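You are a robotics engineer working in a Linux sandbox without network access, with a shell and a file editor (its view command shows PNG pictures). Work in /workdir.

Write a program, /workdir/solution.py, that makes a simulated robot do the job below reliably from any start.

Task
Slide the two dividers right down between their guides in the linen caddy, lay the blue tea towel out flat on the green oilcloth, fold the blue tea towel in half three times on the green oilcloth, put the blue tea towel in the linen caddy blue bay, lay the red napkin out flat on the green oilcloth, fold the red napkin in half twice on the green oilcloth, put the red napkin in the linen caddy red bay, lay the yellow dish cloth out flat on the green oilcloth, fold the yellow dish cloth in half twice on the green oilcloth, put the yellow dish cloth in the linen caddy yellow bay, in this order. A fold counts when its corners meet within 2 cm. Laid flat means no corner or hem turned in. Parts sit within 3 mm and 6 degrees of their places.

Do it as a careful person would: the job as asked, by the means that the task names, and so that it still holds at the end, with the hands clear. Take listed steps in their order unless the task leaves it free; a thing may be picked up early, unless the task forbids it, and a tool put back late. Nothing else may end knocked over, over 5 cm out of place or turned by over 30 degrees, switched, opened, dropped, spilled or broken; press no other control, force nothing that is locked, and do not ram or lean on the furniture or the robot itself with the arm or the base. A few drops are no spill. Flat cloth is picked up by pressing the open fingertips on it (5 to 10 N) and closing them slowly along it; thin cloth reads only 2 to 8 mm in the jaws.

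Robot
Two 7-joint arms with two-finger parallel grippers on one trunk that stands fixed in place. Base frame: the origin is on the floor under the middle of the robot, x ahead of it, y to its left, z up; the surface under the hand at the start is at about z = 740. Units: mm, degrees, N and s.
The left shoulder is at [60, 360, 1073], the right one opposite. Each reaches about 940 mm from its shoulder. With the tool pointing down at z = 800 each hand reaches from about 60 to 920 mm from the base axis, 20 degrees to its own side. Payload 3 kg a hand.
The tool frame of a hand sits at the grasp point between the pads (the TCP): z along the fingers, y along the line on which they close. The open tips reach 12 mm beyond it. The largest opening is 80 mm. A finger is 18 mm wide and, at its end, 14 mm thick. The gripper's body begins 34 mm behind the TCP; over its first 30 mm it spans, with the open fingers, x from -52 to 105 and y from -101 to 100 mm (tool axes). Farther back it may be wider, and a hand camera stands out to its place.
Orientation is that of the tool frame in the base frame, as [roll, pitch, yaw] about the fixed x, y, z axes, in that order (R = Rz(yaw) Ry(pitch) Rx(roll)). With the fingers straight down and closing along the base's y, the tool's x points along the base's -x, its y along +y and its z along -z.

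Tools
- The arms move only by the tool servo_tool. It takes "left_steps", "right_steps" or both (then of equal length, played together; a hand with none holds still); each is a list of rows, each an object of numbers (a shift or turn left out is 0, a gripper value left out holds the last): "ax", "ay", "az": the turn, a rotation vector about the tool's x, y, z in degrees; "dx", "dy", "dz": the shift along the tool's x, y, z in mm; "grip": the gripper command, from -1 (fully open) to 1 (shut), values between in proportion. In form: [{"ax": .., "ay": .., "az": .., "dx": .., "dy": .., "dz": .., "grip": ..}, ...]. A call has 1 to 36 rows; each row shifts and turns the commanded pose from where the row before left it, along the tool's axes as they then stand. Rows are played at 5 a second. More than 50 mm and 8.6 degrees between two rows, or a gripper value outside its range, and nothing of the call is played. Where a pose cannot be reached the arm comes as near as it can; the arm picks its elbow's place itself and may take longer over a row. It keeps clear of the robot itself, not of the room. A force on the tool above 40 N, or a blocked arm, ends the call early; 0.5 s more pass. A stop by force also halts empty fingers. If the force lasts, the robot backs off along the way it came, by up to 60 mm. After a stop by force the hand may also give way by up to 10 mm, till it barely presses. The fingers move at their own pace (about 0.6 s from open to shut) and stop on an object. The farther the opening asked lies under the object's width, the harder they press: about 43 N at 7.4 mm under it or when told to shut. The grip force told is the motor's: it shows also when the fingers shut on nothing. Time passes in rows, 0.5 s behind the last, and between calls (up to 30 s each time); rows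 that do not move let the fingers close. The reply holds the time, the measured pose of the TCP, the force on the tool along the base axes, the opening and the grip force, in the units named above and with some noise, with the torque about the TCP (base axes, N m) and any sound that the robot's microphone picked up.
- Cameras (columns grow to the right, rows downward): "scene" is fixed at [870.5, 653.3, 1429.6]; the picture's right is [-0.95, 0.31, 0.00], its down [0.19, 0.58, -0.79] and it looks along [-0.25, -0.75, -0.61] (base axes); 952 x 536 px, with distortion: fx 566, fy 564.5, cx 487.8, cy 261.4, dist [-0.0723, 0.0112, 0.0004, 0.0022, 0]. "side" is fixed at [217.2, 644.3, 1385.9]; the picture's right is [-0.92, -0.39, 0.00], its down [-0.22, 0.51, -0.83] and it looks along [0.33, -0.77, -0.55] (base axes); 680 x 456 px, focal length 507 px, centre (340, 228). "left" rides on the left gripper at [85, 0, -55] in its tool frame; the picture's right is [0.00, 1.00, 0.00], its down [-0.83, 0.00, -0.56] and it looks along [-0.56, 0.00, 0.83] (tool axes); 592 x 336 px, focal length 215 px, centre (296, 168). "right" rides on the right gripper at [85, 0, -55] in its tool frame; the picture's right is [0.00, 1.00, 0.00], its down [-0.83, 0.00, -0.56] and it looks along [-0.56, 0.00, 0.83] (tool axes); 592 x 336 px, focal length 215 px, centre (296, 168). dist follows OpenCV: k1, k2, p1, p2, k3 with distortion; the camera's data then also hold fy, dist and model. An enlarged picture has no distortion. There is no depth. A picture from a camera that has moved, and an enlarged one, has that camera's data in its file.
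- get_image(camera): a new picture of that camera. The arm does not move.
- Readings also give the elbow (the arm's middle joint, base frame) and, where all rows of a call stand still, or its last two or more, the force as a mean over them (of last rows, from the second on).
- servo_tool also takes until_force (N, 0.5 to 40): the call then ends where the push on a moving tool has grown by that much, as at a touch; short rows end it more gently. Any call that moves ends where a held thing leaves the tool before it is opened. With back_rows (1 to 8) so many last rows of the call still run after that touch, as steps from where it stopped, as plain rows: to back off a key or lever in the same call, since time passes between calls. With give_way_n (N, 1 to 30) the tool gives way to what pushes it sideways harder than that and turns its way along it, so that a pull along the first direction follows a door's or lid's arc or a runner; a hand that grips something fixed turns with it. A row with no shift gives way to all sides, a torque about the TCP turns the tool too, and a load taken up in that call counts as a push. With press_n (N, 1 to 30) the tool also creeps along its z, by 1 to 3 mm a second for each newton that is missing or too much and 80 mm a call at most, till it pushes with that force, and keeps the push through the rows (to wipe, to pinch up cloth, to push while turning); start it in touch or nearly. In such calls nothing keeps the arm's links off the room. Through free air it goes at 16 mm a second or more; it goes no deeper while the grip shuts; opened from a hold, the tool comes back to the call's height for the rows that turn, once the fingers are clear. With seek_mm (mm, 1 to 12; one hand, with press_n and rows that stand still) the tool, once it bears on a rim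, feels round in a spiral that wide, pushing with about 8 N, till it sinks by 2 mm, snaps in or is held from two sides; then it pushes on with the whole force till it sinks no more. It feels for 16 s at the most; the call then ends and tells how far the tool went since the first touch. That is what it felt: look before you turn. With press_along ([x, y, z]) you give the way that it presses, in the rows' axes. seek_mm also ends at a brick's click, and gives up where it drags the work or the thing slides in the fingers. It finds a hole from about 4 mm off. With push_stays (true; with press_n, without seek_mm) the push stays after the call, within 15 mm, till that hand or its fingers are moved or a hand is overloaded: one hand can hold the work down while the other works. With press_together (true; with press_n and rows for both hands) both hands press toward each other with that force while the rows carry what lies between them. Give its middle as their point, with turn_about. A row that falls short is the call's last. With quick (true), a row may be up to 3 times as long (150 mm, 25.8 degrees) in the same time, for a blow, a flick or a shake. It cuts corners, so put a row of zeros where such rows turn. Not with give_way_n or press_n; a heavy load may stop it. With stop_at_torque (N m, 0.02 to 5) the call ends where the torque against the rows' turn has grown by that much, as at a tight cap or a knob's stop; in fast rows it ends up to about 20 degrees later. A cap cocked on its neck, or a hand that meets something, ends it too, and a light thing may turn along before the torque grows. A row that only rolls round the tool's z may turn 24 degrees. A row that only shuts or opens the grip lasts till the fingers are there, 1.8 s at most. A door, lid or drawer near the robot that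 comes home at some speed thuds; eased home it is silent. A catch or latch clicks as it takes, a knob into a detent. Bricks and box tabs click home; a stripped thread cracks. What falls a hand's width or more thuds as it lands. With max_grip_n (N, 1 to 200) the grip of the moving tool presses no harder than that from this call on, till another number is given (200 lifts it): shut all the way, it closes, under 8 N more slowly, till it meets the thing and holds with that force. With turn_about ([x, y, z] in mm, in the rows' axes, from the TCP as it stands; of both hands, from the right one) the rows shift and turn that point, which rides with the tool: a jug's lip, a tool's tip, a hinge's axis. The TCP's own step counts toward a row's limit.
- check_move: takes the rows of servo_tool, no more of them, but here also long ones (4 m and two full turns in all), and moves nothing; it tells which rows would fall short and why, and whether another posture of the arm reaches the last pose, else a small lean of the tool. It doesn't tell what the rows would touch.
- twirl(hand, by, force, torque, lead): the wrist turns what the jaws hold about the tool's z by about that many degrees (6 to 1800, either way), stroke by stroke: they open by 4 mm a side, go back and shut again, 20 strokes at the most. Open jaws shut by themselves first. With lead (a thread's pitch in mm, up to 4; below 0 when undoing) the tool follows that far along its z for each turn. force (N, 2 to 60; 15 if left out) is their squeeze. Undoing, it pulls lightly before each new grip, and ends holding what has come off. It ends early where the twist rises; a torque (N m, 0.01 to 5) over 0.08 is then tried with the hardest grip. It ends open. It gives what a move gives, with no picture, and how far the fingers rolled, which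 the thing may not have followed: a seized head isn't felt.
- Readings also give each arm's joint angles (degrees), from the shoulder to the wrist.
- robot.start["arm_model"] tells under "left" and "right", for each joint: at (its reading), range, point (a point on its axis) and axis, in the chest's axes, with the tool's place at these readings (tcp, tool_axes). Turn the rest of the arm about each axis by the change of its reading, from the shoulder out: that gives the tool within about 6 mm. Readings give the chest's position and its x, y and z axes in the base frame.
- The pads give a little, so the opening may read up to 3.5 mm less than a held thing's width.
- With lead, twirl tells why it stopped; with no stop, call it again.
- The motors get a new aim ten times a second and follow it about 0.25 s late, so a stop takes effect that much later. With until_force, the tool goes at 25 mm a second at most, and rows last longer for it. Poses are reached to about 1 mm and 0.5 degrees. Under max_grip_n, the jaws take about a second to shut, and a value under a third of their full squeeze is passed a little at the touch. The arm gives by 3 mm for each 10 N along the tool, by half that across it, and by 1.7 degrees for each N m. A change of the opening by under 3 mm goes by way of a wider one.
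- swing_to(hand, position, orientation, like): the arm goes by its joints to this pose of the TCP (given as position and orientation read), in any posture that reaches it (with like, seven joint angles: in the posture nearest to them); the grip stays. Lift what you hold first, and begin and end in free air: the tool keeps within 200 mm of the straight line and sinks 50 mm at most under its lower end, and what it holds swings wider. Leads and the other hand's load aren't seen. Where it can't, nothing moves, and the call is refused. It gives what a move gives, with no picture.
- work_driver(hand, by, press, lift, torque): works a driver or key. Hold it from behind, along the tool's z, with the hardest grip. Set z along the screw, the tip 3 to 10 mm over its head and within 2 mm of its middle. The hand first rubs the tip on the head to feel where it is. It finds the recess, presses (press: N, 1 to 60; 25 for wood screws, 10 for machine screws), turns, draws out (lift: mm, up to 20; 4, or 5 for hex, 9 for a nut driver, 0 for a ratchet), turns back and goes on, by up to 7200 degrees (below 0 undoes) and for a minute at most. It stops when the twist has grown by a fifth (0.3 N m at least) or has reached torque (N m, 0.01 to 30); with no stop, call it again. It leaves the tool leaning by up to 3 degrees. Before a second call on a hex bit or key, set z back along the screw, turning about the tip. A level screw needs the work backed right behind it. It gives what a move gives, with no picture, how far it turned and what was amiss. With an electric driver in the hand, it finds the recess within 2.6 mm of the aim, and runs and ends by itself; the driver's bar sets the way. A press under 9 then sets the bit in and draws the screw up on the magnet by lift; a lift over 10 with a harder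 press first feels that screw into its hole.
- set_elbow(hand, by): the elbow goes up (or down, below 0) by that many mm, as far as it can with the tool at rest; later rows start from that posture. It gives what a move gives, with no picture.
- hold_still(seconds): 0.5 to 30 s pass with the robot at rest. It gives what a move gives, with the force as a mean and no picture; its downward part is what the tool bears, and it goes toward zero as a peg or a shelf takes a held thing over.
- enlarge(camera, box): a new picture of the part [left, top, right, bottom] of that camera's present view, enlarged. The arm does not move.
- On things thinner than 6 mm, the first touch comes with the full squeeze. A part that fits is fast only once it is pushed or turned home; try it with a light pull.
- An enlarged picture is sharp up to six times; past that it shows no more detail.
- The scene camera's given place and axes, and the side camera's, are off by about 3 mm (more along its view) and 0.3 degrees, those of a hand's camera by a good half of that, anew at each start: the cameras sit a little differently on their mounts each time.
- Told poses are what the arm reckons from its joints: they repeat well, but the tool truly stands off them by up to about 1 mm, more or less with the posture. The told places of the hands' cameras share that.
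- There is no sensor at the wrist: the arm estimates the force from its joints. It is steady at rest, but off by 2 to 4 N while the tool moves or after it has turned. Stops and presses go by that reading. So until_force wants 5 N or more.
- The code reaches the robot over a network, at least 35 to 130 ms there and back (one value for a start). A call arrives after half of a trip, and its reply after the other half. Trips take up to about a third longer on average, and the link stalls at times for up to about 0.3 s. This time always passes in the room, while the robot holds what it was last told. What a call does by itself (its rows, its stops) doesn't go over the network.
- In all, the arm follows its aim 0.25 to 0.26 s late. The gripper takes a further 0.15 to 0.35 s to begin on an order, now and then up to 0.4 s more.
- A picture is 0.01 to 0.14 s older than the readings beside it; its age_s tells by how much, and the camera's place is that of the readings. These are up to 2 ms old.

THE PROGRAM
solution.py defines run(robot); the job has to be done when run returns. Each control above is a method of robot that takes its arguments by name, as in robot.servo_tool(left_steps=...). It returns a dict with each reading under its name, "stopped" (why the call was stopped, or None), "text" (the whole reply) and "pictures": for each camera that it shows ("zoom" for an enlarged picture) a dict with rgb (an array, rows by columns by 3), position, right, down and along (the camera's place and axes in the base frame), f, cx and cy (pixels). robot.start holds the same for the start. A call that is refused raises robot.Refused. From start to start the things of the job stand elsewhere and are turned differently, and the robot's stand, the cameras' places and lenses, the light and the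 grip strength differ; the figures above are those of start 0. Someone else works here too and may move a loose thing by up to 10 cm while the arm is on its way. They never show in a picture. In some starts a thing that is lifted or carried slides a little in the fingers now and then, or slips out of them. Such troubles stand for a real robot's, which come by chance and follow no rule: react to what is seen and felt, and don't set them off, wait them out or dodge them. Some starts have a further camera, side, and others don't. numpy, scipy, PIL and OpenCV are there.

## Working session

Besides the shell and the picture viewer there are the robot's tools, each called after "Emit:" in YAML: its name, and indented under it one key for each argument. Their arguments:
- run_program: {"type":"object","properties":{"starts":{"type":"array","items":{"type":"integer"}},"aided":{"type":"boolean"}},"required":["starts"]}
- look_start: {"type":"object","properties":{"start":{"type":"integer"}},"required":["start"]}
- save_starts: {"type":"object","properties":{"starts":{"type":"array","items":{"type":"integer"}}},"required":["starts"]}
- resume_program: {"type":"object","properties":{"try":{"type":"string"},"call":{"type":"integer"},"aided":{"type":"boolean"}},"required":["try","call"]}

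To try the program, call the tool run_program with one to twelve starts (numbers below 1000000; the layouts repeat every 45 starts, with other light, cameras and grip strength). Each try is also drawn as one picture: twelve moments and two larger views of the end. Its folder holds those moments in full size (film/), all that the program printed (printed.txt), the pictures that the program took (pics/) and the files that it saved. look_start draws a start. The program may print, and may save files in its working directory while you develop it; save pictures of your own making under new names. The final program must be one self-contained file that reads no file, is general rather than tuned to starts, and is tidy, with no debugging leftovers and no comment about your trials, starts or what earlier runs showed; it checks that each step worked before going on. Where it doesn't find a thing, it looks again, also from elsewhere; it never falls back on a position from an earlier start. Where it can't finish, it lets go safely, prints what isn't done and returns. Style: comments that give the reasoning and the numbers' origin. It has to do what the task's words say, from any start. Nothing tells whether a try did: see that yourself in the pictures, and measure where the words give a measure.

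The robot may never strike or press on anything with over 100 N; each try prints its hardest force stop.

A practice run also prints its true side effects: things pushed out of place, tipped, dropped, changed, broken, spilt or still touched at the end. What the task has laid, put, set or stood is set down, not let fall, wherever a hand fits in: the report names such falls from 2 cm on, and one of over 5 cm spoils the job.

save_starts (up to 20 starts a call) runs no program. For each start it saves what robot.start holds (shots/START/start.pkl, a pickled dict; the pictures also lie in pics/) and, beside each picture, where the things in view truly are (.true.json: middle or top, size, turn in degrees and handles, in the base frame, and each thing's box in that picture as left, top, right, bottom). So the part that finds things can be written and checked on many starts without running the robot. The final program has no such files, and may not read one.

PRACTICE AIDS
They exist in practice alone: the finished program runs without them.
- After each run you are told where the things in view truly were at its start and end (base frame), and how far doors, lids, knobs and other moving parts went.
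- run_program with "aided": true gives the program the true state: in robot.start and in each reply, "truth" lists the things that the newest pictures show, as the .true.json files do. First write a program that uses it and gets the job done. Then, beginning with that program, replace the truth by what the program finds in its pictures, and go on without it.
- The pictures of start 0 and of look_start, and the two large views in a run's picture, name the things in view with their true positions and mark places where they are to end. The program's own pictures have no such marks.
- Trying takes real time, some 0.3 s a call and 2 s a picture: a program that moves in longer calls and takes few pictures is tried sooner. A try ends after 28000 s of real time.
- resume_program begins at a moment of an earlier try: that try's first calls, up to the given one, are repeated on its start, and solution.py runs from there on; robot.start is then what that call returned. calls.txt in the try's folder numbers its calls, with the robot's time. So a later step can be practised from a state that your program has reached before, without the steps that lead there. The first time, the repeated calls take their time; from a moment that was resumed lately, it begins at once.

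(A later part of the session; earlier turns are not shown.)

```bash
cd /workdir; cat src/60_spread.py
```

```text
# ---------------------------------------------------------------------------------------------
# Laying a cloth out flat
# ---------------------------------------------------------------------------------------------

class Spreader(Pincher):
    """Cloth is always trailed toward the outer finger. The other way, it would turn over about
    the pinch, and the held hem would end rolled in."""

    def __init__(self, bench):
        super().__init__(bench)
        self.chance = np.random.default_rng(0)      # varies the choice when one keeps failing
        self.last_holds = []

    # ----- with one hand

    def drape(self, cloth, sight, hands=HANDS, noise=0.2):
        """Lifts the cloth by one tip and trails it across the oilcloth: that draws it out, with a
        corner at the trailing end, and gives two hands room to work."""
        choices = []
        for vertex, hand in itertools.product(sight.vertices, hands):
            # Off the oilcloth, only the side of a heap that faces it is known to be free.
            beyond = max(0.0, vertex.xy[1] - max(sight.ring[:, 1].mean() + 30, self.bench.middle[1] + self.bench.half[1]))
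            for grasp in self.grasps(hand, tip_hold(vertex), sight)[:1]:
                worth = 2 * squareness(vertex) - vertex.angle / 90 - 0.3 * grasp.cost - beyond / 5
                choices.append((worth + self.chance.normal(0, noise), hand, grasp))
        if not choices or max(choice[0] for choice in choices) < -4:
            depth = ndimage.distance_transform_edt(sight.mask)
            inside = sight.grid.xy[np.unravel_index(depth.argmax(), depth.shape)]
            choices = [(-grasp.cost, hand, grasp) for hand in hands for angle in (0, 90)
                       for grasp in self.grasps(hand, Hold(inside, toward(angle), 40, -25, 50), sight)[:1]]
        if not choices:
            raise Trouble(f"the {cloth.name} is out of reach")
        _, hand, grasp = max(choices, key=lambda choice: choice[0])
        dbg_draw({hand: grasp}, 'drape')                                                    #DBG
        self.arms.move({OTHER[hand]: self.bench.aside(OTHER[hand])}, speed=550)
        self.trail(cloth, hand, self.pinch({hand: grasp}))
        self.last_holds = []

    # ----- with two hands

    @staticmethod
    def hanging_yaws(stances):
        """The yaws that keep both holds untwisted once the hands are abreast, as far as the hands'
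        bodies allow, and how many degrees are left over."""
        twist = wrap(90 - heading(stances["left"].xy - stances["right"].xy))
        wanted = {hand: SIDE[hand] * (stance.yaw + twist) for hand, stance in stances.items()}
        least = 45 if dist(stances["left"].xy, stances["right"].xy) > 240 else 70
        yaws = {hand: float(np.clip(yaw, -180 + least, -least)) for hand, yaw in wanted.items()}
        return ({hand: SIDE[hand] * yaws[hand] for hand in HANDS},
                sum(abs(yaws[hand] - wanted[hand]) for hand in HANDS))

    def workable(self, grasps):
        """Whether the arms stay apart on the way to these grasps, in them and on the way up."""
        down = each(grasps, lambda grasp: grasp.stance)
        shut = each(grasps, lambda grasp: grasp.stance.moved(inner_way(grasp.stance, grasp.sense) * grasp.jaws / 2))
        if min(room_between(down), room_between(shut)) < 24:
            return False
        aloft = self.abreast(self.hanging_yaws(shut)[0], self.bench.middle[0], TOUCH + 300,
                             dist(shut["left"].xy, shut["right"].xy))
        ways = [{hand: self.bench.lookout(hand).blend(down[hand].level(self.bench.CRUISE), share) for hand in HANDS}
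                for share in (0.5, 0.75)] + [self.wheeled(shut, aloft, share) for share in (0.33, 0.66, 1)]
        return min(map(room_between, ways)) > 14

    def choose(self, pairs, sight, noise):
        """The best pair that the hands can take, with their grasps, or None."""
        best, best_worth = None, 0.0
        ranked = sorted(((pair.worth + self.chance.normal(0, noise), pair) for pair in pairs), key=lambda p: -p[0])
        for worth, pair in ranked[:14]:
            if worth < best_worth:
                break
            choices = []
            for left, right in (pair.holds, pair.holds[::-1]):
                twist = abs(wrap(90 - heading(left.xy - right.xy)))
                if twist < 115:
                    for both in itertools.product(self.grasps("left", left, sight)[:7], self.grasps("right", right, sight)[:7]):
                        # Abreast, the hands face each other: their outer fingers must be on one side.
                        if both[0].sense != both[1].sense:
                            grasps = dict(zip(HANDS, both))
                            wring = self.hanging_yaws(each(grasps, lambda grasp: grasp.stance))[1]
                            cost = both[0].cost + both[1].cost + twist / 60 + wring / 30 + 4 * bool(pair.hem and both[1].sense > 0)
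                            choices.append((worth - 0.02 * cost, grasps))
            for worth, grasps in sorted(choices, key=lambda choice: -choice[0])[:14]:
                if worth > best_worth and self.workable(grasps):
                    best, best_worth = (pair, grasps), worth
        return best

    def spread(self, cloth, pair, grasps, turn_over, open_wide):
        """Lifts the cloth by two holds, pulls it taut and trails it onto the oilcloth."""
        middle, half = self.bench.middle, self.bench.half
        jaws = self.pinch(grasps)
        held = self.arms.stances()
        yaws = self.hanging_yaws(held)[0]
        way = grasps["right"].sense * (-1 if turn_over else 1)
        width = dist(held["left"].xy, held["right"].xy)
        taken = jaws + max(hold.tail for hold in pair.holds)

        def hanging_length():
            if pair.hem:
                return cloth.length + cloth.width - pair.hem - taken
            # The wider the holds are apart, the nearer they are to a diagonal, and the less hangs.
            return float(np.clip(cloth.length + cloth.width - width - 2 * taken + 20, 0.72 * cloth.width, cloth.length))

        up = {hand: eased_reach(hand, stance.moved(UP * 110)) for hand, stance in held.items()}
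        self.arms.glide(up, 0.8)
        top = TOUCH + hanging_length() + 45
        aloft = self.abreast(yaws, middle[0] + 20, top, width - 4)
        self.arms.trace(lambda share: self.wheeled(up, aloft, share), 1.8)
        # The hands part till the cloth pulls back, and no farther than the oilcloth has room for.
        widest = min(pair.hem - 20 if pair.hem else math.hypot(cloth.length, cloth.width), 2 * half[1] - 60)
        if widest > width:
            taut = self.abreast(yaws, middle[0] + 20, top, widest)
            self.arms.play(self.arms.route([(taut, 40)]), until_force=6)
        say('taut', [(self.arms.gap(h), self.arms.state[h + '_grasp_force']) for h in HANDS], round(dist(*[s.xy for s in self.arms.stances().values()])))   #DBG
        if not all(map(self.holding, HANDS)):
            raise Trouble("the cloth slipped out")
        width = dist(*[stance.xy for stance in self.arms.stances().values()]) - 4
        length = hanging_length()
        top = TOUCH + length + 15
        over_edge = way < 0 and open_wide and pair.hem and not turn_over
        end_z = TOUCH + (30 if over_edge else 22)

        def placed(x, z):
            return self.leaning_back(lambda back: self.abreast(yaws, x, z, width, -back), 0)

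        if way > 0:
            # The stand may reach 25 mm over the oilcloth's far edge.
            last = middle[0] + min(half[0] - 50 - taken - 25 * turn_over, (length - taken) / 2 + 5)
            legs = self.over_edge(lambda x, z, back: self.abreast(yaws, x, z, width, -back), top + 20, TOUCH + 36, min(length, 270), 0)
            self.arms.glide(legs[0][0], 1.6)
            self.arms.follow(self.arms.route(legs[1:] + [(placed(last, end_z), 150)]))
        else:
            # With no edge to draw it over, the hem meets the table at a shallow angle and is drawn on.
            last = max(middle[0] - 15 - (length - taken) / 2, middle[0] - half[0] + taken + 25 + 15 * turn_over)
            if over_edge:
                last = self.bench.table_edge + 5
            first = min(last + length + 55, middle[0] + half[0] + 10)
            self.arms.glide(self.abreast(yaws, first, top, width), 1.3)
            self.arms.trace(lambda share: placed(first + (last - first) * share,
                                                 np.interp(share, (0, 0.22, 1), (top, top - 42, end_z))), 1.8)
        self.last_holds = [stance.xy for stance in self.arms.stances().values()]
        D.opt.update(way=way, edge=bool(over_edge), laid=own(cloth.name))                   #DBG
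        if over_edge or turn_over:
            self.work_jaws(HANDS, 3, [30, 55, 55])
        else:
            self.undo(HANDS, jaws)

    # ----- sliding, which leaves no crease

    def drag(self, hands, span, shift, turn=0.0):
        """Presses shut fingers on the cloth with about 5 N, and shifts and turns it with them."""
        def touching(share, splay):
            moved = span._replace(centre=span.centre + shift * share, line=span.line + turn * share, splay=splay)
            return {hand: skimming(eased_reach(hand, facing(moved, TOUCH)[hand], 14), 0, LAYER) for hand in hands}

        splay = 0
        if len(hands) == 2:
            splay = next((splay for splay in range(0, 16, 3)
                          if min(room_between(touching(share, splay)) for share in (0, 0.5, 1)) > 10), 15)
            self.swoop(touching(0, splay), 0)
        else:
            self.arms.move({OTHER[hands[0]]: self.bench.aside(OTHER[hands[0]])},
                           *[each(touching(0, 0), lambda stance: stance.moved(UP * rise)) for rise in (100, 25, 8)], speed=300, gap=0)
        shares = np.linspace(0, 1, 3 + int(max(np.linalg.norm(shift) / 24, abs(turn) / 8)))
        stations = [each(touching(share, splay), lambda stance: stance.moved(-UP * GIVE * 5)) for share in np.r_[0, shares]]
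        self.arms.follow({hand: [station[hand] for station in stations] for hand in hands})
        self.last_holds = [span.centre + shift + turned(xy - span.centre, turn) for xy in self.last_holds]

    def draw_in(self, sight):
        """Slides a cloth that hangs over the table's edge back onto the oilcloth, by its far end."""
        inner = sight.grid.xy[ndimage.distance_transform_edt(sight.mask) > min(24, sight.area / 1000)]
        inner = inner[np.abs(inner[:, 1] - self.bench.middle[1]) < 135]
        if not len(inner):
            return False
        left, right = (inner[(inner @ (1, SIDE[hand] * 0.8)).argmax()] for hand in HANDS)
        both = left[1] - right[1] > max(150, 1.5 * abs(left[0] - right[0]))
        far = inner[inner[:, 0].argmax()]
        span = Span((left + right) / 2, heading(left - right), dist(left, right), 0) if both else Span(far, 90, 0, 0)
        shift = vec(min(125, self.bench.middle[0] + self.bench.half[0] - 45 - sight.ring[:, 0].max()),
                    np.clip(self.bench.middle[1] - 5 - (sight.ring[:, 1].min() + sight.ring[:, 1].max()) / 2, -30, 30))
        if shift[0] < 30:
            return False
        dbg_draw(facing(span, TOUCH), 'in')                                                 #DBG
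        self.drag(HANDS if both else ["left" if far[1] > 0 else "right"], span, shift)
        return True

    def wipe(self, frame, short):
        """Pushes the near hem over the table's edge. What was tucked under falls open there, and
        is stroked flat when the cloth is drawn back in."""
        out, inset = frame.normals[NEAR], 105.0
        span = Span(frame.along(NEAR, [0.5])[0] - out * inset, wrap(heading(out) - 90, 90), min(frame.lengths[NEAR] - 50, 250), 0)
        goal = vec(self.bench.table_edge + inset - 60 + np.clip(short, 0, 36) / 2, self.bench.middle[1] - 5)
        dbg_draw(facing(span, TOUCH), 'wipe')                                               #DBG
        self.drag(HANDS, span, goal - span.centre, 90 - span.line)

    def rotate(self, frame, sense):
        """Turns a square cloth by a quarter, anticlockwise if `sense` is 1, from one diagonal to the other."""
        left, right = frame.corners[[1, 3] if sense > 0 else [2, 0]]
        span = Span(frame.centre, heading(left - right), 0.72 * dist(left, right), 0)
        dbg_draw(facing(span, TOUCH), 'rot')                                                #DBG
        self.drag(HANDS, span, self.bench.middle - (50, 10) - frame.centre, 90 + sense * 45 - span.line)

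    def centre(self, frame):
        """Slides a cloth that comes close to the oilcloth's rim to its middle. Tells whether it did."""
        if (np.abs(frame.corners - self.bench.middle) < self.bench.half - (4, 12)).all():
            return False
        span = Span(frame.centre, wrap(heading(frame.normals[LEFT]), 90), 230, 0)
        dbg_draw(facing(span, TOUCH), 'centre')                                             #DBG
        self.drag(HANDS, span, self.bench.middle - (15, 0) - frame.centre, 90 - span.line)
        return True

    # ----- smoothing

    def brush(self, sight, strokes):
        for start, end in sorted(strokes, key=lambda stroke: -stroke[1][1]):
            way, jaws = unit(end - start), min(dist(start, end), 76.0)
            choices = [(grasp.cost + 0.5 * (SIDE[hand] * (end[1] - self.bench.middle[1]) < 0), hand, grasp) for hand in HANDS
                       for grasp in self.grasps(hand, Hold(start - 14 * way, -way, 20, -jaws, jaws), sight)]
            if choices:
                _, hand, grasp = min(choices, key=lambda choice: choice[0])
                self.stroke(hand, start, grasp.stance, grasp.sense, jaws)

    @staticmethod
    def flaws(cloth, frame):
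        """The strokes that would lay down what is missing from the outline, with how much that is.
        A flap reaches as far in from its crease as the outline misses."""
        found = []
        for corner, missing in zip(frame.corners, frame.missing(frame.corners)):
            if missing > 8:
                way = unit(corner - frame.centre)
                found.append((missing, corner - way * (2 * missing + 14), corner + way * 4))
        wanted = (cloth.length, cloth.width) if frame.lengths[0] > frame.lengths[1] else (cloth.width, cloth.length)
        for side, normal in enumerate(frame.normals):
            depth, point = frame.dent(side)
            if depth > 10:
                found.append((depth, point - normal * (2 * depth + 14), point + normal * 4))
            # A side that is too short has a hem turned in, or standing, at one of its ends.
            short = wanted[side % 2] - frame.lengths[side]
            if short > 15:
                for end, way in zip(frame.along(side, (0, 1)), (-left_of(normal), left_of(normal))):
                    found.append((short, end - way * (short + 14) - normal * 16, end + way * (short + 4) - normal * 16))
        return found

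    @staticmethod
    def side_pairs(cloth, frame, last_holds):
        """For a cloth that lies nearly open: its sides, the soundest first."""
        missing = frame.missing(frame.corners)
        pairs = []
        for side, normal in enumerate(frame.normals):
            hem = min(cloth.length, cloth.width, key=lambda size: abs(size - frame.lengths[side]))
            if hem != cloth.length:
                continue
            ends = missing[[side, (side + 1) % 4]]
            holds = []
            for corner, gone, way in zip(frame.along(side, (0, 1)), ends, (left_of(normal), -left_of(normal))):
                point = corner + way * (13 + 1.3 * max(0.0, gone - 8))
                while frame.missing([point])[0] > 1 and dist(point, corner) < 150:
                    point = point - normal * 2
                holds.append(Hold(point, -normal, 0, TAIL, JAWS))
            worth = 1.3 + 0.1 * abs(normal[0]) - 0.008 * (ends.sum() + frame.dent(side)[0])
            # What the last pinches left is best mended by letting it hang from the opposite side.
            if last_holds:
                worth -= 0.2 * unit(np.mean(last_holds, axis=0) - frame.centre) @ normal
            pairs.append(Pair(worth, holds, hem))
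        return pairs

    def crimp(self, sight, corner, way):
        """A corner that was once turned over curls up again however often it is smoothed. So it is
        stroked out, bent the other way by a pinch, and opened. `way` leads into the cloth."""
        choices = [(grasp.cost + 0.5 * (SIDE[hand] * (corner[1] - self.bench.middle[1]) < 0), hand, grasp) for hand in HANDS
                   for grasp in self.grasps(hand, Hold(corner, way, 20, 9, JAWS), sight)]
        if choices:
            _, hand, grasp = min(choices, key=lambda choice: choice[0])
            dbg_draw({hand: grasp}, 'crimp')                                                #DBG
            stations = [{hand: eased_reach(hand, grasp.stance.moved(at(way * 44, rise)))} for rise in (100, 30, 4)]
            stations[0][OTHER[hand]] = self.bench.aside(OTHER[hand])
            self.arms.follow(self.arms.route(list(zip(stations + [{hand: grasp.stance.moved(UP * 3)}], (550, 350, 120, 80)))), JAWS)
            self.close({hand: grasp}, JAWS, 10)
            self.undo([hand], JAWS + 6)

    def mend(self, cloth, sight, frame, flaws, tried):
        """One step toward opening what is turned in, without lifting the cloth. Returns its name, or None."""
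        missing = frame.missing(frame.corners)
        standing = (sight.parallax(frame.corners) > 2.6) & (missing > 7.5)
        if tried[-1:] == ["wipe"]:
            standing[2:] |= missing[2:] > 8         # what is still turned in there lies on top
        if standing.any() and tried.count("crimp") < 3:
            for corner in frame.corners[standing]:
                self.crimp(sight, corner, unit(sum(-normal for normal in frame.normals if normal @ (corner - frame.centre) > 0)))
            return "crimp"
        under = (missing > 8) & ~standing
        short = [(cloth.length, cloth.width)[side % 2] - frame.lengths[side] for side in range(4)]
        held = [bool(self.last_holds) and unit(np.mean(self.last_holds, axis=0) - frame.centre) @ normal > 0.5
                for normal in frame.normals]
        hems = [frame.dent(side)[0] > 10 or max(short[side - 1], short[side - 3]) > 15 and not held[side - 2]
                for side in range(4)]
        if (hems[NEAR] or under[2:].any()) and tried[-1:] != ["wipe"] and tried.count("wipe") < 3:
            self.wipe(frame, max(short[LEFT], short[RIGHT]))
            return "wipe"
        if cloth.length == cloth.width and tried.count("rotate") < 3 and (under[:2].any() or hems[FAR] or hems[LEFT] or hems[RIGHT]):
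            self.rotate(frame, 1 if under[1] or hems[LEFT] else -1)
            return "rotate"
        if flaws and "brush" not in tried:
            dbg_draw({}, 'brush', flaws)                                                    #DBG
            self.brush(sight, [flaw[1:] for flaw in flaws])
            return "brush"
        return None

    def lay_flat(self, cloth, rounds=30):
        """Returns the sight of the cloth once it lies flat on the oilcloth."""
        tried, relaid, best_share, stuck, shoves = [], 0, 0.0, 0, 0
        self.last_holds = []
        for _ in range(rounds):
            try:
                sight = self.bench.look(cloth)
                if sight is None or (np.abs(sight.ring - self.bench.middle) > self.bench.half).any(-1).mean() > 0.5:
                    self.fetch(cloth)
                    continue
                if (sight.ring[:, 0] < self.bench.table_edge + 5).sum() > 30 and self.draw_in(sight):
                    continue
                if shoves < 5:
                    shoves += 1
                    if self.make_room(cloth, sight):
                        continue
                    shoves -= 1
                share = sight.area / (cloth.length * cloth.width)
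                stuck = 0 if share > min(best_share + 0.05, 0.75) else stuck + 1
                best_share = max(share, best_share)
                pairs = pairs_of(sight.ring, sight.vertices, cloth, self.last_holds)
                turn_over = False
                if share > 0.75:
                    frame = Frame(sight.ring)
                    flaws = self.flaws(cloth, frame)
                    lengthwise = cloth.length == cloth.width or frame.lengths[0] > frame.lengths[1]
                    worst = max([0.0] + [flaw[0] for flaw in flaws])
                    dbg_frame(frame, flaws)                                                 #DBG
                    if worst < 45 and lengthwise and share > 0.82:
                        step = self.mend(cloth, sight, frame, flaws, tried)
                        if step:
                            tried.append(step)
                            continue
                    if worst < 12 and lengthwise and frame.skew < 26 and share > 0.94:
                        if tried.count("centre") < 2 and self.centre(frame):
                            tried.append("centre")
                            continue
                        dbg_draw({}, 'FLAT'); closeup(self.bench, sight, 'c')               #DBG
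                        return sight
                    # What neither brushing nor trailing opens is tucked under; it has to come on top.
                    relaid += bool(tried)
                    turn_over = relaid == 3
                    relaid %= 3
                    pairs = self.side_pairs(cloth, frame, self.last_holds) + [pair._replace(worth=pair.worth - 0.3) for pair in pairs]
                tried = []
                choice = self.choose(pairs, sight, 0.02 + 0.03 * stuck) if stuck < 4 and share > 0.28 or stuck == 1 else None
                if choice:
                    dbg_draw(choice[1], f"{'F' if turn_over else 'A' if choice[0].hem else 'D'}{choice[0].worth:.2f}")   #DBG
                    self.spread(cloth, *choice, turn_over, share > 0.58)
                else:
                    self.drape(cloth, sight, noise=0.2 + 0.2 * stuck)
                    best_share = 0.0
            except Trouble as trouble:
                say('TROUBLE', trouble); D.opt['trouble'] = str(trouble)[:60]               #DBG
                self.let_go(cloth)
                self.last_holds = []
        raise Trouble(f"the {cloth.name} could not be laid flat")

    def fetch(self, cloth):
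        """Finds a cloth that lies beside the oilcloth, and drapes it over that."""
        middle, half = self.bench.middle, self.bench.half
        places = [middle + offset for offset in ((40, half[1] + 90), (-90, half[1] + 160), (200, half[1] + 140), (half[0] + 60, 0))]
        for _ in range(8):
            place = places.pop(0)
            hand = "left" if place[1] > -60 else "right"
            self.arms.move({OTHER[hand]: self.bench.aside(OTHER[hand]), hand: eased_reach(hand, viewpoint(place, 450, 0, 20))}, gap=80)
            sight = self.bench.see(cloth, [hand], place, TABLE + 8)
            if sight and dist(sight.ring.mean(0), place) < 60:
                return self.drape(cloth, sight, [hand])
            if sight:
                places.insert(0, sight.ring.mean(0))
            if not places:
                break
        raise Trouble(f"the {cloth.name} was not found")


    def rescue(self, cloth):
        """Takes a cloth that has fallen into the caddy back to the oilcloth: by a part that shows in
        another bay, else from its own. The fingers keep clear of the dividers and walls."""
        for shift in (0, 40, -40, 0, 20):
            sight = self.bench.look(cloth)
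            if sight and sight.area > 0.07 * cloth.length * cloth.width and sight.room(sight.ring.mean(0)) > 40:
                return
            try:
                self.arms.move({"left": self.bench.aside("left")})
                grid, mask = self.bench.astray_in_caddy(cloth)
                depth = ndimage.distance_transform_edt(mask)
                depth *= np.any([in_bay(bay, grid.xy, vec(-18, -42)) for bay in self.bench.bays.values()], axis=0)
                place = (grid.xy[np.unravel_index(depth.argmax(), depth.shape)] if depth.max() > 12
                         else self.bench.bays[cloth.colour].centre + (0, shift))
                stance = eased_reach("right", Stance(at(place, FLOOR + 12)))
                self.arms.move({"right": eased_reach("right", stance.moved(UP * 110))}, {"right": stance.moved(UP * 55)}, gap=66)
                self.arms.feel("right", stance, 10)
                self.arms.grip(["right"], [50, 35, 20, 0, 0])
                say('rescue', place, depth.max(), self.arms.stance('right').spot, self.arms.gap('right'))   #DBG
                if self.holding("right"):
                    self.trail(cloth, "right", JAWS)
            except Trouble as trouble:
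                say('RESCUE', trouble)                                                      #DBG
                self.let_go(cloth)
```

View /workdir/view/a.png

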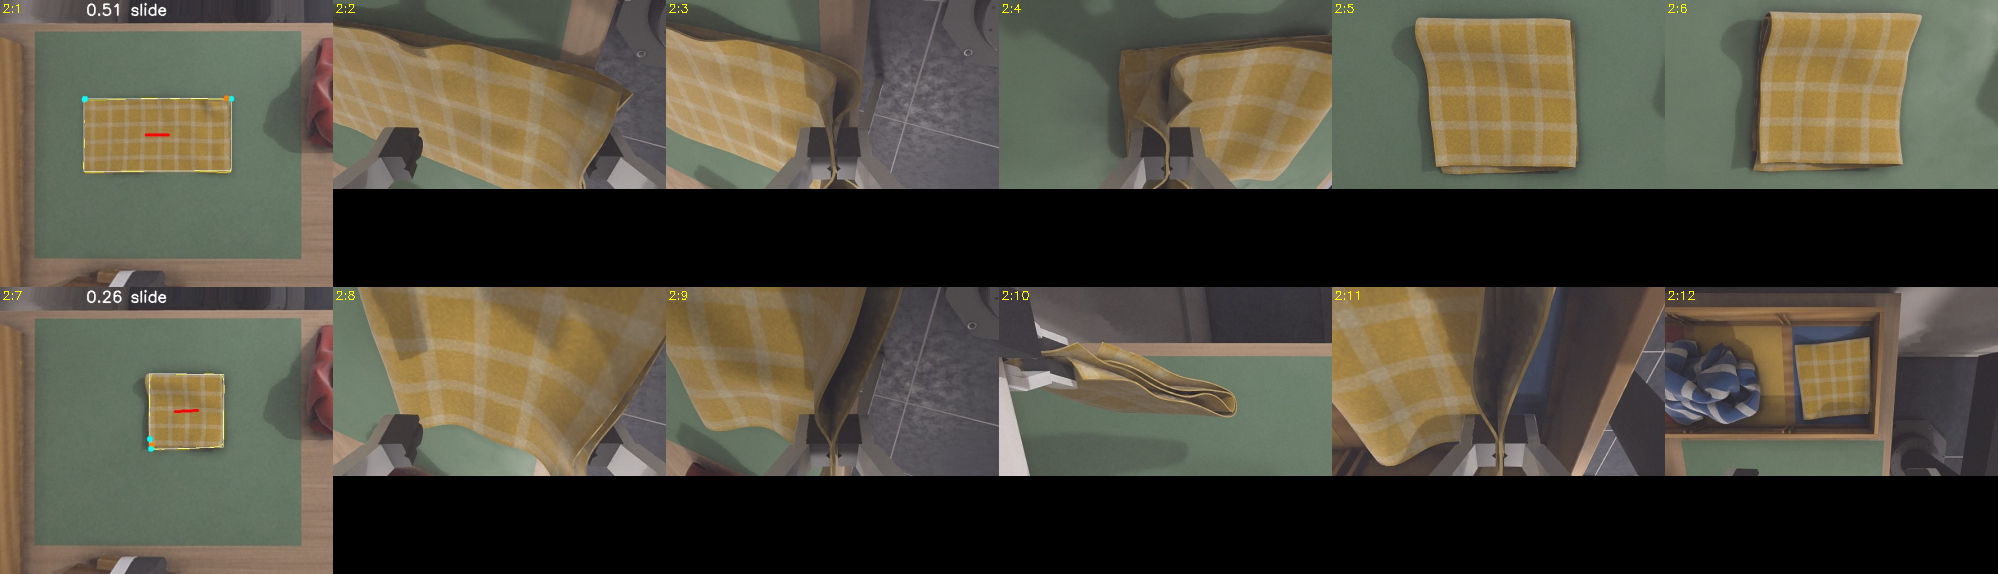

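```bash
cd /workdir; cat src/52_caddy.py
```

```text
# ---------------------------------------------------------------------------------------------
# The dividers
# ---------------------------------------------------------------------------------------------

PLATE_HALF, PLATE_THICK, PLATE_TOP = 93.0, 6.0, FLOOR + 46.0    # a divider, standing on the floor


def plate_scores(picture, likeness, xy, yaw):
    """For dividers at all these places: how much of the face shows divider wood, less how much
    of a band round the outline does. The stand hides the middle of the lower edge."""
    along, across = at(toward(yaw), 0), at(left_of(toward(yaw)), 0)
    middles = np.c_[xy, np.zeros(len(xy))][:, None]
    view = middles + UP * PLATE_TOP - picture.position
    beside = np.cross(view, along)
    beside *= np.where(beside[..., 2:] < 0, -7, 7) / np.linalg.norm(beside, axis=-1, keepdims=True)

    def seen(lengths, heights, shift=0.0):
        points = middles + [along * u + UP * (FLOOR + z) for u in lengths for z in heights] + shift
        columns, rows = np.moveaxis(picture.pixels(points) - 0.5, -1, 0)
        return ndimage.map_coordinates(likeness, [rows, columns], order=1).mean(-1)

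    ends, whole = (-89, -70, 70, 89), np.linspace(-89, 89, 8)
    return ((2 * seen(whole, (26, 43)) + seen(ends, (4, 43))) / 3
            - (2 * seen(whole, (46,), beside) + seen(ends, (0,), -beside) + seen((-98, 98), (4, 23, 43))) / 5)


def woodiness(picture, white, on_green=False):
    """From 0 to 1 for each pixel. The dividers' wood has a red tint of 0.54 to 0.75, which is 0.12
    or more above the table's; lit by the oilcloth, it falls to 0.25."""
    tints = tint(cv2.GaussianBlur(picture.rgb.astype(np.float32), (0, 0), 0.8)) - white
    red, blue = np.moveaxis(tints, -1, 0)
    table = np.median(np.r_[red[(red > 0.3) & (red < 0.55) & (blue > -0.15)], 0.43])
    likeness = np.clip((red - table - 0.05) / 0.08, 0, 1) * (red < 2 * table) * np.clip(blue / 0.15 + 5 * red, 0, 1)
    likeness *= ~np.any(list(painted(tints).values()), axis=0)
    return np.float32(np.where(on_green, np.clip(red / 0.1 - 1, 0, 1) * (blue < 0.08), likeness))


def plates_in(picture, white, allowed):
    """The dividers that stand in a picture, at places that allowed(xy) accepts."""
    likeness = woodiness(picture, white)
    rows, columns = np.nonzero(opened(likeness > 0.5, 1))
    places = np.unique(np.round(picture.on_level(np.c_[columns, rows] + 0.5, PLATE_TOP - 12) / 5) * 5, axis=0)
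    places = places[allowed(places)]
    found, yaws = [], np.arange(0, 180, 4)
    if len(places):
        scores = np.array([plate_scores(picture, cv2.GaussianBlur(likeness, (0, 0), 2), places, yaw) for yaw in yaws])
        likeness = cv2.GaussianBlur(likeness, (0, 0), 1.0)
        for _ in range(3):
            row, column = np.unravel_index(scores.argmax(), scores.shape)
            first = np.r_[places[column], yaws[row]]
            fit = optimize.minimize(lambda p: -plate_scores(picture, likeness, p[None, :2], p[2])[0], first, method="Nelder-Mead",
                                    options=dict(initial_simplex=first + np.vstack([np.zeros(3), 3 * np.eye(3)]), xatol=0.1))
            if -fit.fun > 0.45: say('plate', round(-fit.fun, 2), fit.x)                     #DBG
            if -fit.fun > 0.6 and allowed(fit.x[None, :2])[0]:
                found.append(Plate(fit.x[:2], wrap(fit.x[2], 90, 180)))
            offsets = places - fit.x[:2]
            scores[:, (np.abs(offsets @ toward(fit.x[2])) < 110) & (np.abs(offsets @ left_of(toward(fit.x[2]))) < 30)] = -1
    return found


def stray_in(pictures, evidence):
    """The pose (x, y, z, yaw, pitch, roll) of a divider that lies anyhow, or None. `evidence` is 1 at
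    pixels that show unexplained wood, -1 where there is none, and 0 where other wood is known to be."""
    def sums(pose):
        masks = [picture.silhouette(block(pose[:3], (PLATE_HALF, 23, PLATE_THICK / 2), *pose[3:])) for picture in pictures]
        return np.sum([(values[mask].sum(), mask.sum()) for values, mask in zip(evidence, masks)], axis=0)

    def cost(pose):
        return -sums(pose)[0]

    guesses = {}
    for picture, values in zip(pictures, evidence):
        wood = opened(values > 0.3, 1)
        rows, columns = np.nonzero(wood & largest(closed(wood, 16)))
        for z in np.arange(TABLE + 4, TABLE + 60, 9) if len(rows) > 60 else ():
            middle, way = line_through(picture.on_level(np.c_[columns, rows] + 0.5, z))
            for roll, pitch in itertools.product((0, 45, 90, 135), (-12, 0, 12)):
                guesses.setdefault(roll, []).append(np.r_[middle, z, heading(way), pitch, roll])
    fits = []
    for pose in [pose for poses in guesses.values() for pose in sorted(poses, key=cost)[:2]]:
        for step in (2.0, 1.0):
            simplex = pose + np.vstack([np.zeros(6), step * np.diag((5, 5, 5, 3, 4, 12))])
            pose = optimize.minimize(cost, pose, method="Nelder-Mead",
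                                     options=dict(initial_simplex=simplex, xatol=0.3, fatol=5, maxfev=250)).x
        if TABLE - 6 < pose[2] < TABLE + 70:
            fits.append(pose)
    if fits:
        pose = min(fits, key=cost)
        score, area = sums(pose)
        dbg_stray(pictures, evidence, pose, score, area)                                    #DBG
        if score > max(0.25 * area, 1000):
            return pose
    return None


def edge_at(picture, points, way, reach):
    """How far from these points, along `way`, the colour changes most steeply. Brightness counts
    less than hue, because of shadows."""
    steps = np.linspace(-reach, reach, 81)
    profile = picture.sample(points[:, None] + steps[:, None] * way)[0].mean(0) @ [[1, 0, 0], [-1, -1, 0.4], [0, 1, 0]]
    slope = np.linalg.norm(ndimage.gaussian_filter1d(profile, 2, axis=0, order=1, mode="nearest"), axis=1)
    peaks = ndimage.label(slope > slope.max() / 2)[0]
    peak = peaks == peaks[slope.argmax()]
    if slope[peak].sum() < 4 or peak[0] or peak[-1]:
        say('NOEDGE', slope[peak].sum(), steps[slope.argmax()], reach)                      #DBG
        raise Trouble("an edge is not where it was expected")
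    return np.average(steps[peak], weights=slope[peak] - slope.max() / 2)


def stripe_at(picture, start, end, across, width, reach):
    """The middle of a stripe that runs about from start to end, and its width."""
    line = np.linspace(start, end, 40)
    edges = [side * width / 2 + edge_at(picture, line + side * width / 2 * across, across, reach) for side in (1, -1)]
    return line.mean(0) + np.mean(edges) * across, edges[0] - edges[1]


class Fitter:
    """Moves the dividers from their stand into the caddy, with the right hand. The guides leave
    1 mm to either side, less than the camera is off; so the divider in the jaws and its place are
    measured in the same pictures, and the camera's error drops out."""

    GRIP = PLATE_TOP - 10.0                 # height of the TCP on a divider that stands
    HOVER = GRIP + 47.0                     # its lower edge is then 8 mm over the caddy's rim
    OFFSET = 16.0                           # held so far off its middle, its nearer end is in view

    def __init__(self, bench):
        self.bench, self.arms = bench, bench.arms
        self.drawn = np.zeros(2)            # how far the stand has been drawn from its place
        self.across = np.zeros(2)           # from the nearer divider to the stand's middle
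        self.astray = False                 # a divider has left the stand and is not yet in its slot
        self.filled = []                    # the slots that have their dividers
        self.misses = 0                     # how often this divider has met a guide

    def go(self, *stances, **options):
        self.arms.move(*({"right": stance} for stance in stances), **options)

    def holding(self, hand="right"):
        return self.arms.loaded(hand) and 2.0 < self.arms.gap(hand) < 9.0

    def plates_near(self, xy, half, allowed):
        picture = self.bench.zoom("right", Grid(xy, half, 10).corners(FLOOR + 20))
        snap('d', picture.rgb)                                                              #DBG
        return plates_in(picture, self.bench.white["right"], allowed)

    # ----- out of the stand

    def spare(self, count):
        """The dividers that still stand outside the caddy, the nearest first."""
        beyond = self.bench.middle + (self.bench.half[0] + 70, -50)
        places = [beyond + shift for shift in ((0, 0), (-60, -110), (-60, 130), (-170, 0))]
        plates = []
        for place in places if self.bench.stand is None else [self.bench.stand] + places:
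            self.go(eased_reach("right", viewpoint(place - (170, 0), 350, 0, 0)), gap=80)
            self.arms.raise_elbow("right")
            plates = self.plates_near(place, (170, 230), lambda xy: ~self.bench.in_caddy(xy, 30))
            if len(plates) >= count:
                return sorted(plates, key=lambda plate: dist(plate.xy, SHOULDER["right"][:2]))
        self.astray = self.across.any()
        raise Trouble("the dividers were not found")

    def astride(self, plate, offset=OFFSET):
        return Stance(at(plate.xy - offset * toward(plate.yaw), self.GRIP), plate.yaw)

    def reach_for(self, plate, offset=OFFSET):
        """Looks again from beside a divider, and lowers the open fingers on both sides of it."""
        beside = 90 * left_of(toward(plate.yaw))
        self.go(eased_reach("right", self.astride(plate, offset).moved(beside).level(self.GRIP + 140)), gap=80)
        seen = self.plates_near(plate.xy, (125, 125), lambda xy: np.linalg.norm(xy - plate.xy, axis=1) < 20)
        if not seen or dist(seen[0].xy, plate.xy) > 15:
            raise Trouble("the divider is no longer there")
        stance = eased_reach("right", self.astride(Plate(seen[0].xy, wrap(seen[0].yaw, plate.yaw, 180)), offset))
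        self.go(eased_reach("right", stance.moved(UP * 60)), stance.moved(UP * 32), gap=40)
        if self.arms.feel("right", stance, 9, 40) > 4:
            raise Trouble("a finger came down on something")
        return stance

    def draw_near(self, plates):
        """If the farther divider is out of an upright hand's reach, the stand is drawn nearer by
        the other one. Returns the shift."""
        way = left_of(toward(plates[0].yaw))
        way *= -np.sign(way @ outward("right", plates[0].xy))
        shift = next((way * pull for pull in range(0, 130, 4)
                      if reaches("right", self.astride(plates[-1]).moved(way * pull), 10 if pull else 2)), None)
        if shift is None:
            raise Trouble("the dividers are out of reach")
        if shift.any():
            stance = self.reach_for(plates[0], 0)
            # Leaning fingers need a wider opening to stay loose round the divider.
            slack = 4 + np.linalg.norm(stance.lean) / 4
            self.arms.grip(["right"], [PLATE_THICK + 2 * slack])
            self.go(eased_reach("right", self.astride(plates[0], 0).moved(shift + way * slack)), speed=60)
            self.go(self.arms.stance("right").moved(UP * 60), gap=30, speed=150)
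        say('pull', shift)                                                                  #DBG
        return shift

    def take(self, plate, back):
        """Draws a divider out of the stand; `back` is the shift that first returns the stand."""
        stance = self.reach_for(plate)
        self.arms.grip(["right"], [0])
        if not self.holding():
            raise Trouble("the divider was missed")
        self.astray = True
        if back.any():
            stance = next((stance.moved(back * share) for share in np.linspace(1, 0, 21)
                           if reaches("right", stance.moved(back * share), 4)), stance)
            self.go(stance, speed=60)
        return stance.xy + self.OFFSET * toward(stance.yaw)

    def fetch(self, count):
        """Takes the farther divider first, so that the nearer one can put the stand back."""
        for _ in range(3):
            plates = self.spare(count)
            if count == 2:
                self.across = (plates[-1].xy - plates[0].xy) / 2
            self.bench.stand = plates[0].xy + self.across
            shift = self.draw_near(plates)
            if not shift.any():
                place = self.take(plates[-1], -self.drawn if count == 1 else np.zeros(2))
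                if count == 1:
                    self.bench.stand, self.drawn = place + self.across, self.drawn + place - plates[0].xy
                return
            self.drawn, self.bench.stand = self.drawn + shift, self.bench.stand + shift
        raise Trouble("the stand does not come nearer")

    # ----- into the caddy

    def lifting(self, hand="right"):
        """The legs that take a hand straight up, slowly for the depth of the stand's slots."""
        now = self.arms.stance(hand)
        top = max(now.spot[2] + 30, self.GRIP + 75)
        return [({hand: now.moved(UP * 24)}, 80), ({hand: eased_reach(hand, now.level(top))}, 200)]

    def aim(self, slot):
        """Measures a slot anew, and gives the stance that puts the held divider in it. The slot is the
        middle of the bare strip between two paints, seen from both sides since the divider would hide it."""
        along, across = at(toward(slot.yaw), 0), at(left_of(toward(slot.yaw)), 0)
        middle, held, strip = at(slot.xy, FLOOR), [], []
        for side in (1, -1):
            view = self.astride(slot).level(self.HOVER).moved(20 * along + side * 35 * across)
            legs = self.lifting() + [({"right": view.moved(UP * 28)}, 350)] if side > 0 else []
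            dbg_drop(self, legs, view)                                                      #DBG
            self.arms.follow(self.arms.route(legs + [({"right": view}, 200)]))
            picture = self.bench.zoom("right", None)
            snap('a', picture.rgb)                                                          #DBG
            hand = self.arms.stance("right")
            tool_x, tool_y = hand.axes.T[:2]
            top = hand.carry([0, 0, self.GRIP - PLATE_TOP])
            (inner, _), (outer, width) = (stripe_at(picture, top + a * tool_x, top + b * tool_x, tool_y, PLATE_THICK, 2.9)
                                          for a, b in ((22, 42), (50, 70)))
            # The outline ends at the lower corner.
            end = outer + tool_x * (PLATE_HALF - self.OFFSET - 60) + UP * (FLOOR - PLATE_TOP)
            end += tool_x * edge_at(picture, end + np.outer(np.linspace(-1.5, 1.5, 9), tool_y), tool_x, 9)
            held.append([(point - hand.spot) @ hand.axes[:, :2] for point in (outer, inner, end)])
            (near, bare), (far, _) = (stripe_at(picture, middle + a * along, middle + b * along, across, STRIP, 7)
                                      for a, b in ((-80, -35), (-10, 35)))
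            end = middle - along * PAINT_HALF
            end += along * edge_at(picture, end - side * np.outer(np.linspace(15, 45, 30), across), along, 5.5)
            strip.append([near[:2], far[:2], end[:2]])
            say('aim', side, np.round(held[-1], 2).tolist(), f'w{width:.2f} bare{bare:.2f}', np.round(strip[-1], 2).tolist())   #DBG
            # Nearer to the camera, the top edge looks wider: by a fifth if it has tilted by 8 degrees.
            if abs(width / PLATE_THICK - 1) > 0.2 or abs(bare - STRIP) > 2:
                raise Trouble("the divider or the caddy has shifted")
        # Seen from above, the tool's frame at a yaw of 0 is the base frame with x reversed.
        (own, own_way), (place, way) = (self.midpoint(*np.mean(points, axis=0) * flip, half)
                                        for points, flip, half in ((held, (-1, 1), PLATE_HALF), (strip, 1, PAINT_HALF)))
        yaw = heading(way) - heading(own_way)
        return Plate(place, heading(way)), Stance(at(place - turned(own, yaw), self.GRIP), yaw)

    @staticmethod
    def midpoint(near, far, end, half):
        """The middle and direction of a line through near and far that begins abreast of `end`."""
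        way = unit(far - near)
        return near + way * ((end - near) @ way + half), way

    def slide_in(self, goal):
        """Lowers the divider till it bears, and tells whether that was the floor. With one end on
        a guide it swivels in the jaws, and stops 15 to 18 mm too high."""
        self.go(goal.moved(UP * 47), goal.moved(UP * 41), speed=120)
        short = self.arms.feel("right", goal.moved(-UP * 6), 8, 20) - 6
        say(' down', self.arms.stance("right").spot - goal.spot, self.arms.stance("right").yaw - goal.yaw, self.arms.gap('right'))   #DBG
        return short < 10 and self.holding()

    def seated(self, slot):
        """Seen aslant, a divider hides the paint behind it up to its top edge. That is found 13 mm
        off if it stands beside its guides, or 24 mm too high; the camera's error makes up to 3 mm."""
        along, across = at(toward(slot.yaw), 0), at(left_of(toward(slot.yaw)), 0)
        self.go(self.astride(slot).moved(UP * 47), self.astride(slot).moved(UP * 47 + 30 * along + 50 * across), speed=200)
        picture = self.bench.zoom("right", None)
        snap('a', picture.rgb)                                                              #DBG
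        steps = np.linspace(-12, 12, 49)
        points = at(slot.xy, PLATE_TOP) + np.linspace(-60, 30, 90)[:, None, None] * along + (steps[:, None] - PLATE_THICK / 2) * across
        colours = picture.sample(points)[0].reshape(3, 30, -1, 3).mean(1)
        paint = np.any(list(painted(tint(colours) - self.bench.white["right"]).values()), axis=0)
        offs = np.ptp(steps) * (paint.mean(1) - 0.5)
        say('seated', np.round(offs, 1))                                                    #DBG
        return np.abs(offs).max() < 6

    def insert(self, slot):
        """One try; tells whether the divider is in. From the third on it is aimed a little aside."""
        slot, goal = self.aim(slot)
        aside = (0, 0, 0.6, -0.6, 1.1, -1.1)[self.misses % 6]
        if not self.slide_in(goal.moved(aside * left_of(toward(goal.yaw)))):
            self.misses += 1
            return False
        self.arms.grip(["right"], [30])
        if not self.seated(slot):
            return False
        self.filled.append(slot)
        return True

    # ----- after a miss or a slip

    def evidence(self, picture):
        """See stray_in. Known wood: the caddy but for its paints, the stand and the dividers in them."""
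        bench, bays = self.bench, sorted(self.bench.bays.values(), key=lambda bay: bay.centre[0])
        yaw = bench.slots()[0].yaw - 90
        first, last = (bay.centre + way * toward(yaw) * bay.length / 2 for bay, way in ((bays[0], -1), (bays[-1], 1)))
        middle, half = (first + last) / 2, vec(dist(first, last) / 2, PAINT_HALF)
        paint = np.any([picture.silhouette(block(at(bay.centre, FLOOR), (bay.length / 2 - 4, PAINT_HALF - 4, 0), yaw)) for bay in bays], axis=0)
        paint &= picture.silhouette(block(at(middle, FLOOR + 40), at(half + 2, 0), yaw))
        known = picture.silhouette(block(at(middle, TABLE + 23), at(half + RIM + 5, 24), yaw)) & ~paint
        for slot in self.filled:
            known |= picture.silhouette(block(at(slot.xy, FLOOR + 23), (PLATE_HALF, 7, 25), slot.yaw))
        known |= picture.silhouette(block(at(bench.stand, TABLE + 10), (52, 62, 12), heading(self.across)))
        if not self.filled:
            known |= picture.silhouette(block(at(bench.stand - self.across, FLOOR + 23), (9, PLATE_HALF + 8, 26), heading(self.across)))
        # Beyond the table's near edge, the caddy and the oilcloth's left edge are other things.
        low, high = vec(bench.table_edge + 5, middle[1] - 130), vec(bench.table_edge + 800, bench.middle[1] + 140)
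        known |= ~picture.silhouette(block(at((low + high) / 2, TABLE), at((high - low) / 2, 0)))
        on_green = picture.silhouette(block(at(bench.middle, TABLE), at(bench.half - 5, 0)))
        values = 2 * woodiness(picture, bench.white["right"], on_green & ~known) - 1
        return np.where(known, np.minimum(values, 0), values)

    def find_stray(self, last_seen):
        """Looks from two sides at the place where the hand was, then all along its way."""
        caddy = np.mean([bay.centre for bay in self.bench.bays.values()], axis=0)
        places = [last_seen, self.bench.stand, (self.bench.stand + caddy) / 2, caddy, self.bench.middle - (100, 30)]
        low, high = caddy - (200, 0), self.bench.middle + (330, 60)
        for _ in range(7):
            place, pictures = np.clip(places.pop(0), low, high), []
            for shift in ((-75, 0), (75, 40)):
                self.go(eased_reach("right", viewpoint(place + shift, 340, 90)), gap=80)
                self.arms.raise_elbow("right")
                pictures.append(self.bench.zoom("right", Grid(place, (250, 160), 10).corners(FLOOR + 20)))
            pose = stray_in(pictures, [self.evidence(picture) for picture in pictures])
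            if pose is not None:
                if dist(np.clip(pose[:2], low, high), place) < 70:
                    return pose
                places.insert(0, pose[:2])
            if not places:
                break
        self.astray = False
        raise Trouble("the divider that slipped was not found")

    def retrieve(self, last_seen):
        """Grips a stray divider across, however it lies. Tells whether it is now held as out of the
        stand; one that lay flat is passed to the left hand, which can stand it up."""
        pose = self.find_stray(last_seen)
        axis, _, normal = Rotation.from_euler("ZYX", pose[3:], degrees=True).as_matrix().T
        axis *= np.sign(axis[:2] @ toward(70))
        upright, yaw = abs(normal[2]) < 0.35, wrap(heading(axis), 70)
        stance = Stance(pose[:3] + (13 * UP - self.OFFSET * axis if upright else 5 * UP - 35 * axis), yaw)
        if not (self.bench.in_caddy(stance.xy) or self.bench.fits("right", stance)):
            stance = Stance(stance.spot, yaw, -10 * toward(yaw))        # lifts the camera over the caddy's rim
        stance = eased_reach("right", stance)
        self.go(eased_reach("right", stance.level(self.GRIP + 90)), stance.level(self.GRIP + 50), gap=34 if upright else 62)
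        if self.arms.feel("right", stance, 9, 40) > 12:
            self.nudge(pose)
            return False
        self.arms.grip(["right"], [0, 0])
        say('retrieve', self.arms.gap('right'), self.arms.stance('right').spot - stance.spot)   #DBG
        if 40 < self.arms.gap("right") < 50:
            held = self.arms.stance("right")
            self.pass_over((pose[:3] - held.spot) @ held.axes, axis @ held.axes)
        return self.holding() and upright and abs(axis[2]) < 0.05 and not stance.lean.any()

    def nudge(self, pose):
        """Where a finger finds no room beside a divider, the shut fingers press on it and slide it
        toward the middle of the caddy, or of the oilcloth."""
        goal = self.bench.bays["yellow"].centre - (30, 0) if self.bench.in_caddy(pose[:2]) else self.bench.middle
        across = left_of(toward(pose[3]))
        stance = eased_reach("right", Stance(pose[:3] + 10 * UP, wrap(pose[3], 70, 180)))
        say('NUDGE')                                                                        #DBG
        self.arms.follow(self.arms.route(self.lifting()))
        self.go(stance.level(self.GRIP + 60), gap=0)
        self.arms.feel("right", stance, 6, 40)
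        self.arms.feel("right", self.arms.stance("right").moved(across * np.sign(across @ (goal - pose[:2])) * 25), 15)

    def pass_over(self, middle, axis):
        """The right hand holds a divider by its long edges; `middle` and `axis` are in its tool frame.
        Both hands lean by 45 degrees, and the left one takes the upper edge 90 mm farther along."""
        giving = Stance(vec(self.bench.middle[0] - 100, -20, TABLE + 140), 0, (0, 45))
        self.arms.follow(self.arms.route(self.lifting() + [({"right": giving}, 300)]))
        giving = self.arms.stance("right")
        middle, along, down = giving.carry(middle), unit(giving.axes @ (axis * (1, 0, 1))), -giving.axes[:, 1]
        taking = Stance.of(middle + 55 * along - 13 * down, np.c_[along, np.cross(down, along), down], -180)
        self.arms.move({"left": taking.drawn_back(130)}, {"left": taking.drawn_back(35)}, speed=350, gap=50)
        tipshot(self.bench, ['left'])                                                       #DBG
        if self.arms.feel("left", taking, 9, 40) > 8:
            raise Trouble("the left hand met the divider")
        self.arms.grip(["left"], [20, 0, 0])
        say('pass', self.arms.gap('left'), self.arms.gap('right'), self.arms.force('left'))  #DBG
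        if self.holding("left"):
            self.arms.grip(["right"], [66])

    def free_hands(self):
        """What a hand still holds is stood on the near part of the oilcloth; pressed down there, it
        swivels level. Returns where the divider was last."""
        carrier = next((hand for hand in HANDS if self.arms.loaded(hand)), None)
        place = self.arms.stance("right").xy
        for hand in HANDS:
            if hand != carrier and self.arms.stance(hand).spot[2] < TABLE + 200:
                self.arms.move({hand: eased_reach(hand, self.arms.stance(hand).drawn_back(70))}, speed=200)
        if carrier:
            place = self.bench.middle - (self.bench.half[0] - 55, 0)
            self.arms.move({OTHER[carrier]: self.bench.aside(OTHER[carrier])})
            over = Stance(at(place + (0, 55 if carrier == "left" else -self.OFFSET), self.GRIP + 75), -90 * SIDE[carrier])
            self.arms.follow(self.arms.route(self.lifting(carrier) + [({carrier: over}, 300), ({carrier: over.level(TABLE + 70)}, 200)]))
            self.arms.feel(carrier, over.level(TOUCH), 10)
            self.arms.grip([carrier], np.linspace(self.arms.gap(carrier), min(80, self.arms.gap(carrier) + 30), 4))
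            self.arms.move({carrier: over}, speed=150)
        if dist(self.arms.stance("left").spot, self.bench.aside("left").spot) > 10:
            self.arms.move({"left": self.bench.aside("left")}, gap=80)
        if carrier:
            self.bench.find_bays()
        return place

    def fit_both(self):
        for number in (1, 0):
            self.astray, self.misses = False, 0
            for _ in range(14):
                try:
                    last_seen = self.free_hands()
                    if not self.astray:
                        self.fetch(number + 1)
                    elif not self.retrieve(last_seen):
                        continue
                    if self.insert(self.bench.slots()[number]):
                        break
                except Trouble as trouble:
                    say('FIT', trouble)                                                     #DBG
            else:
                self.free_hands()
                raise Trouble("a divider could not be put in")
```

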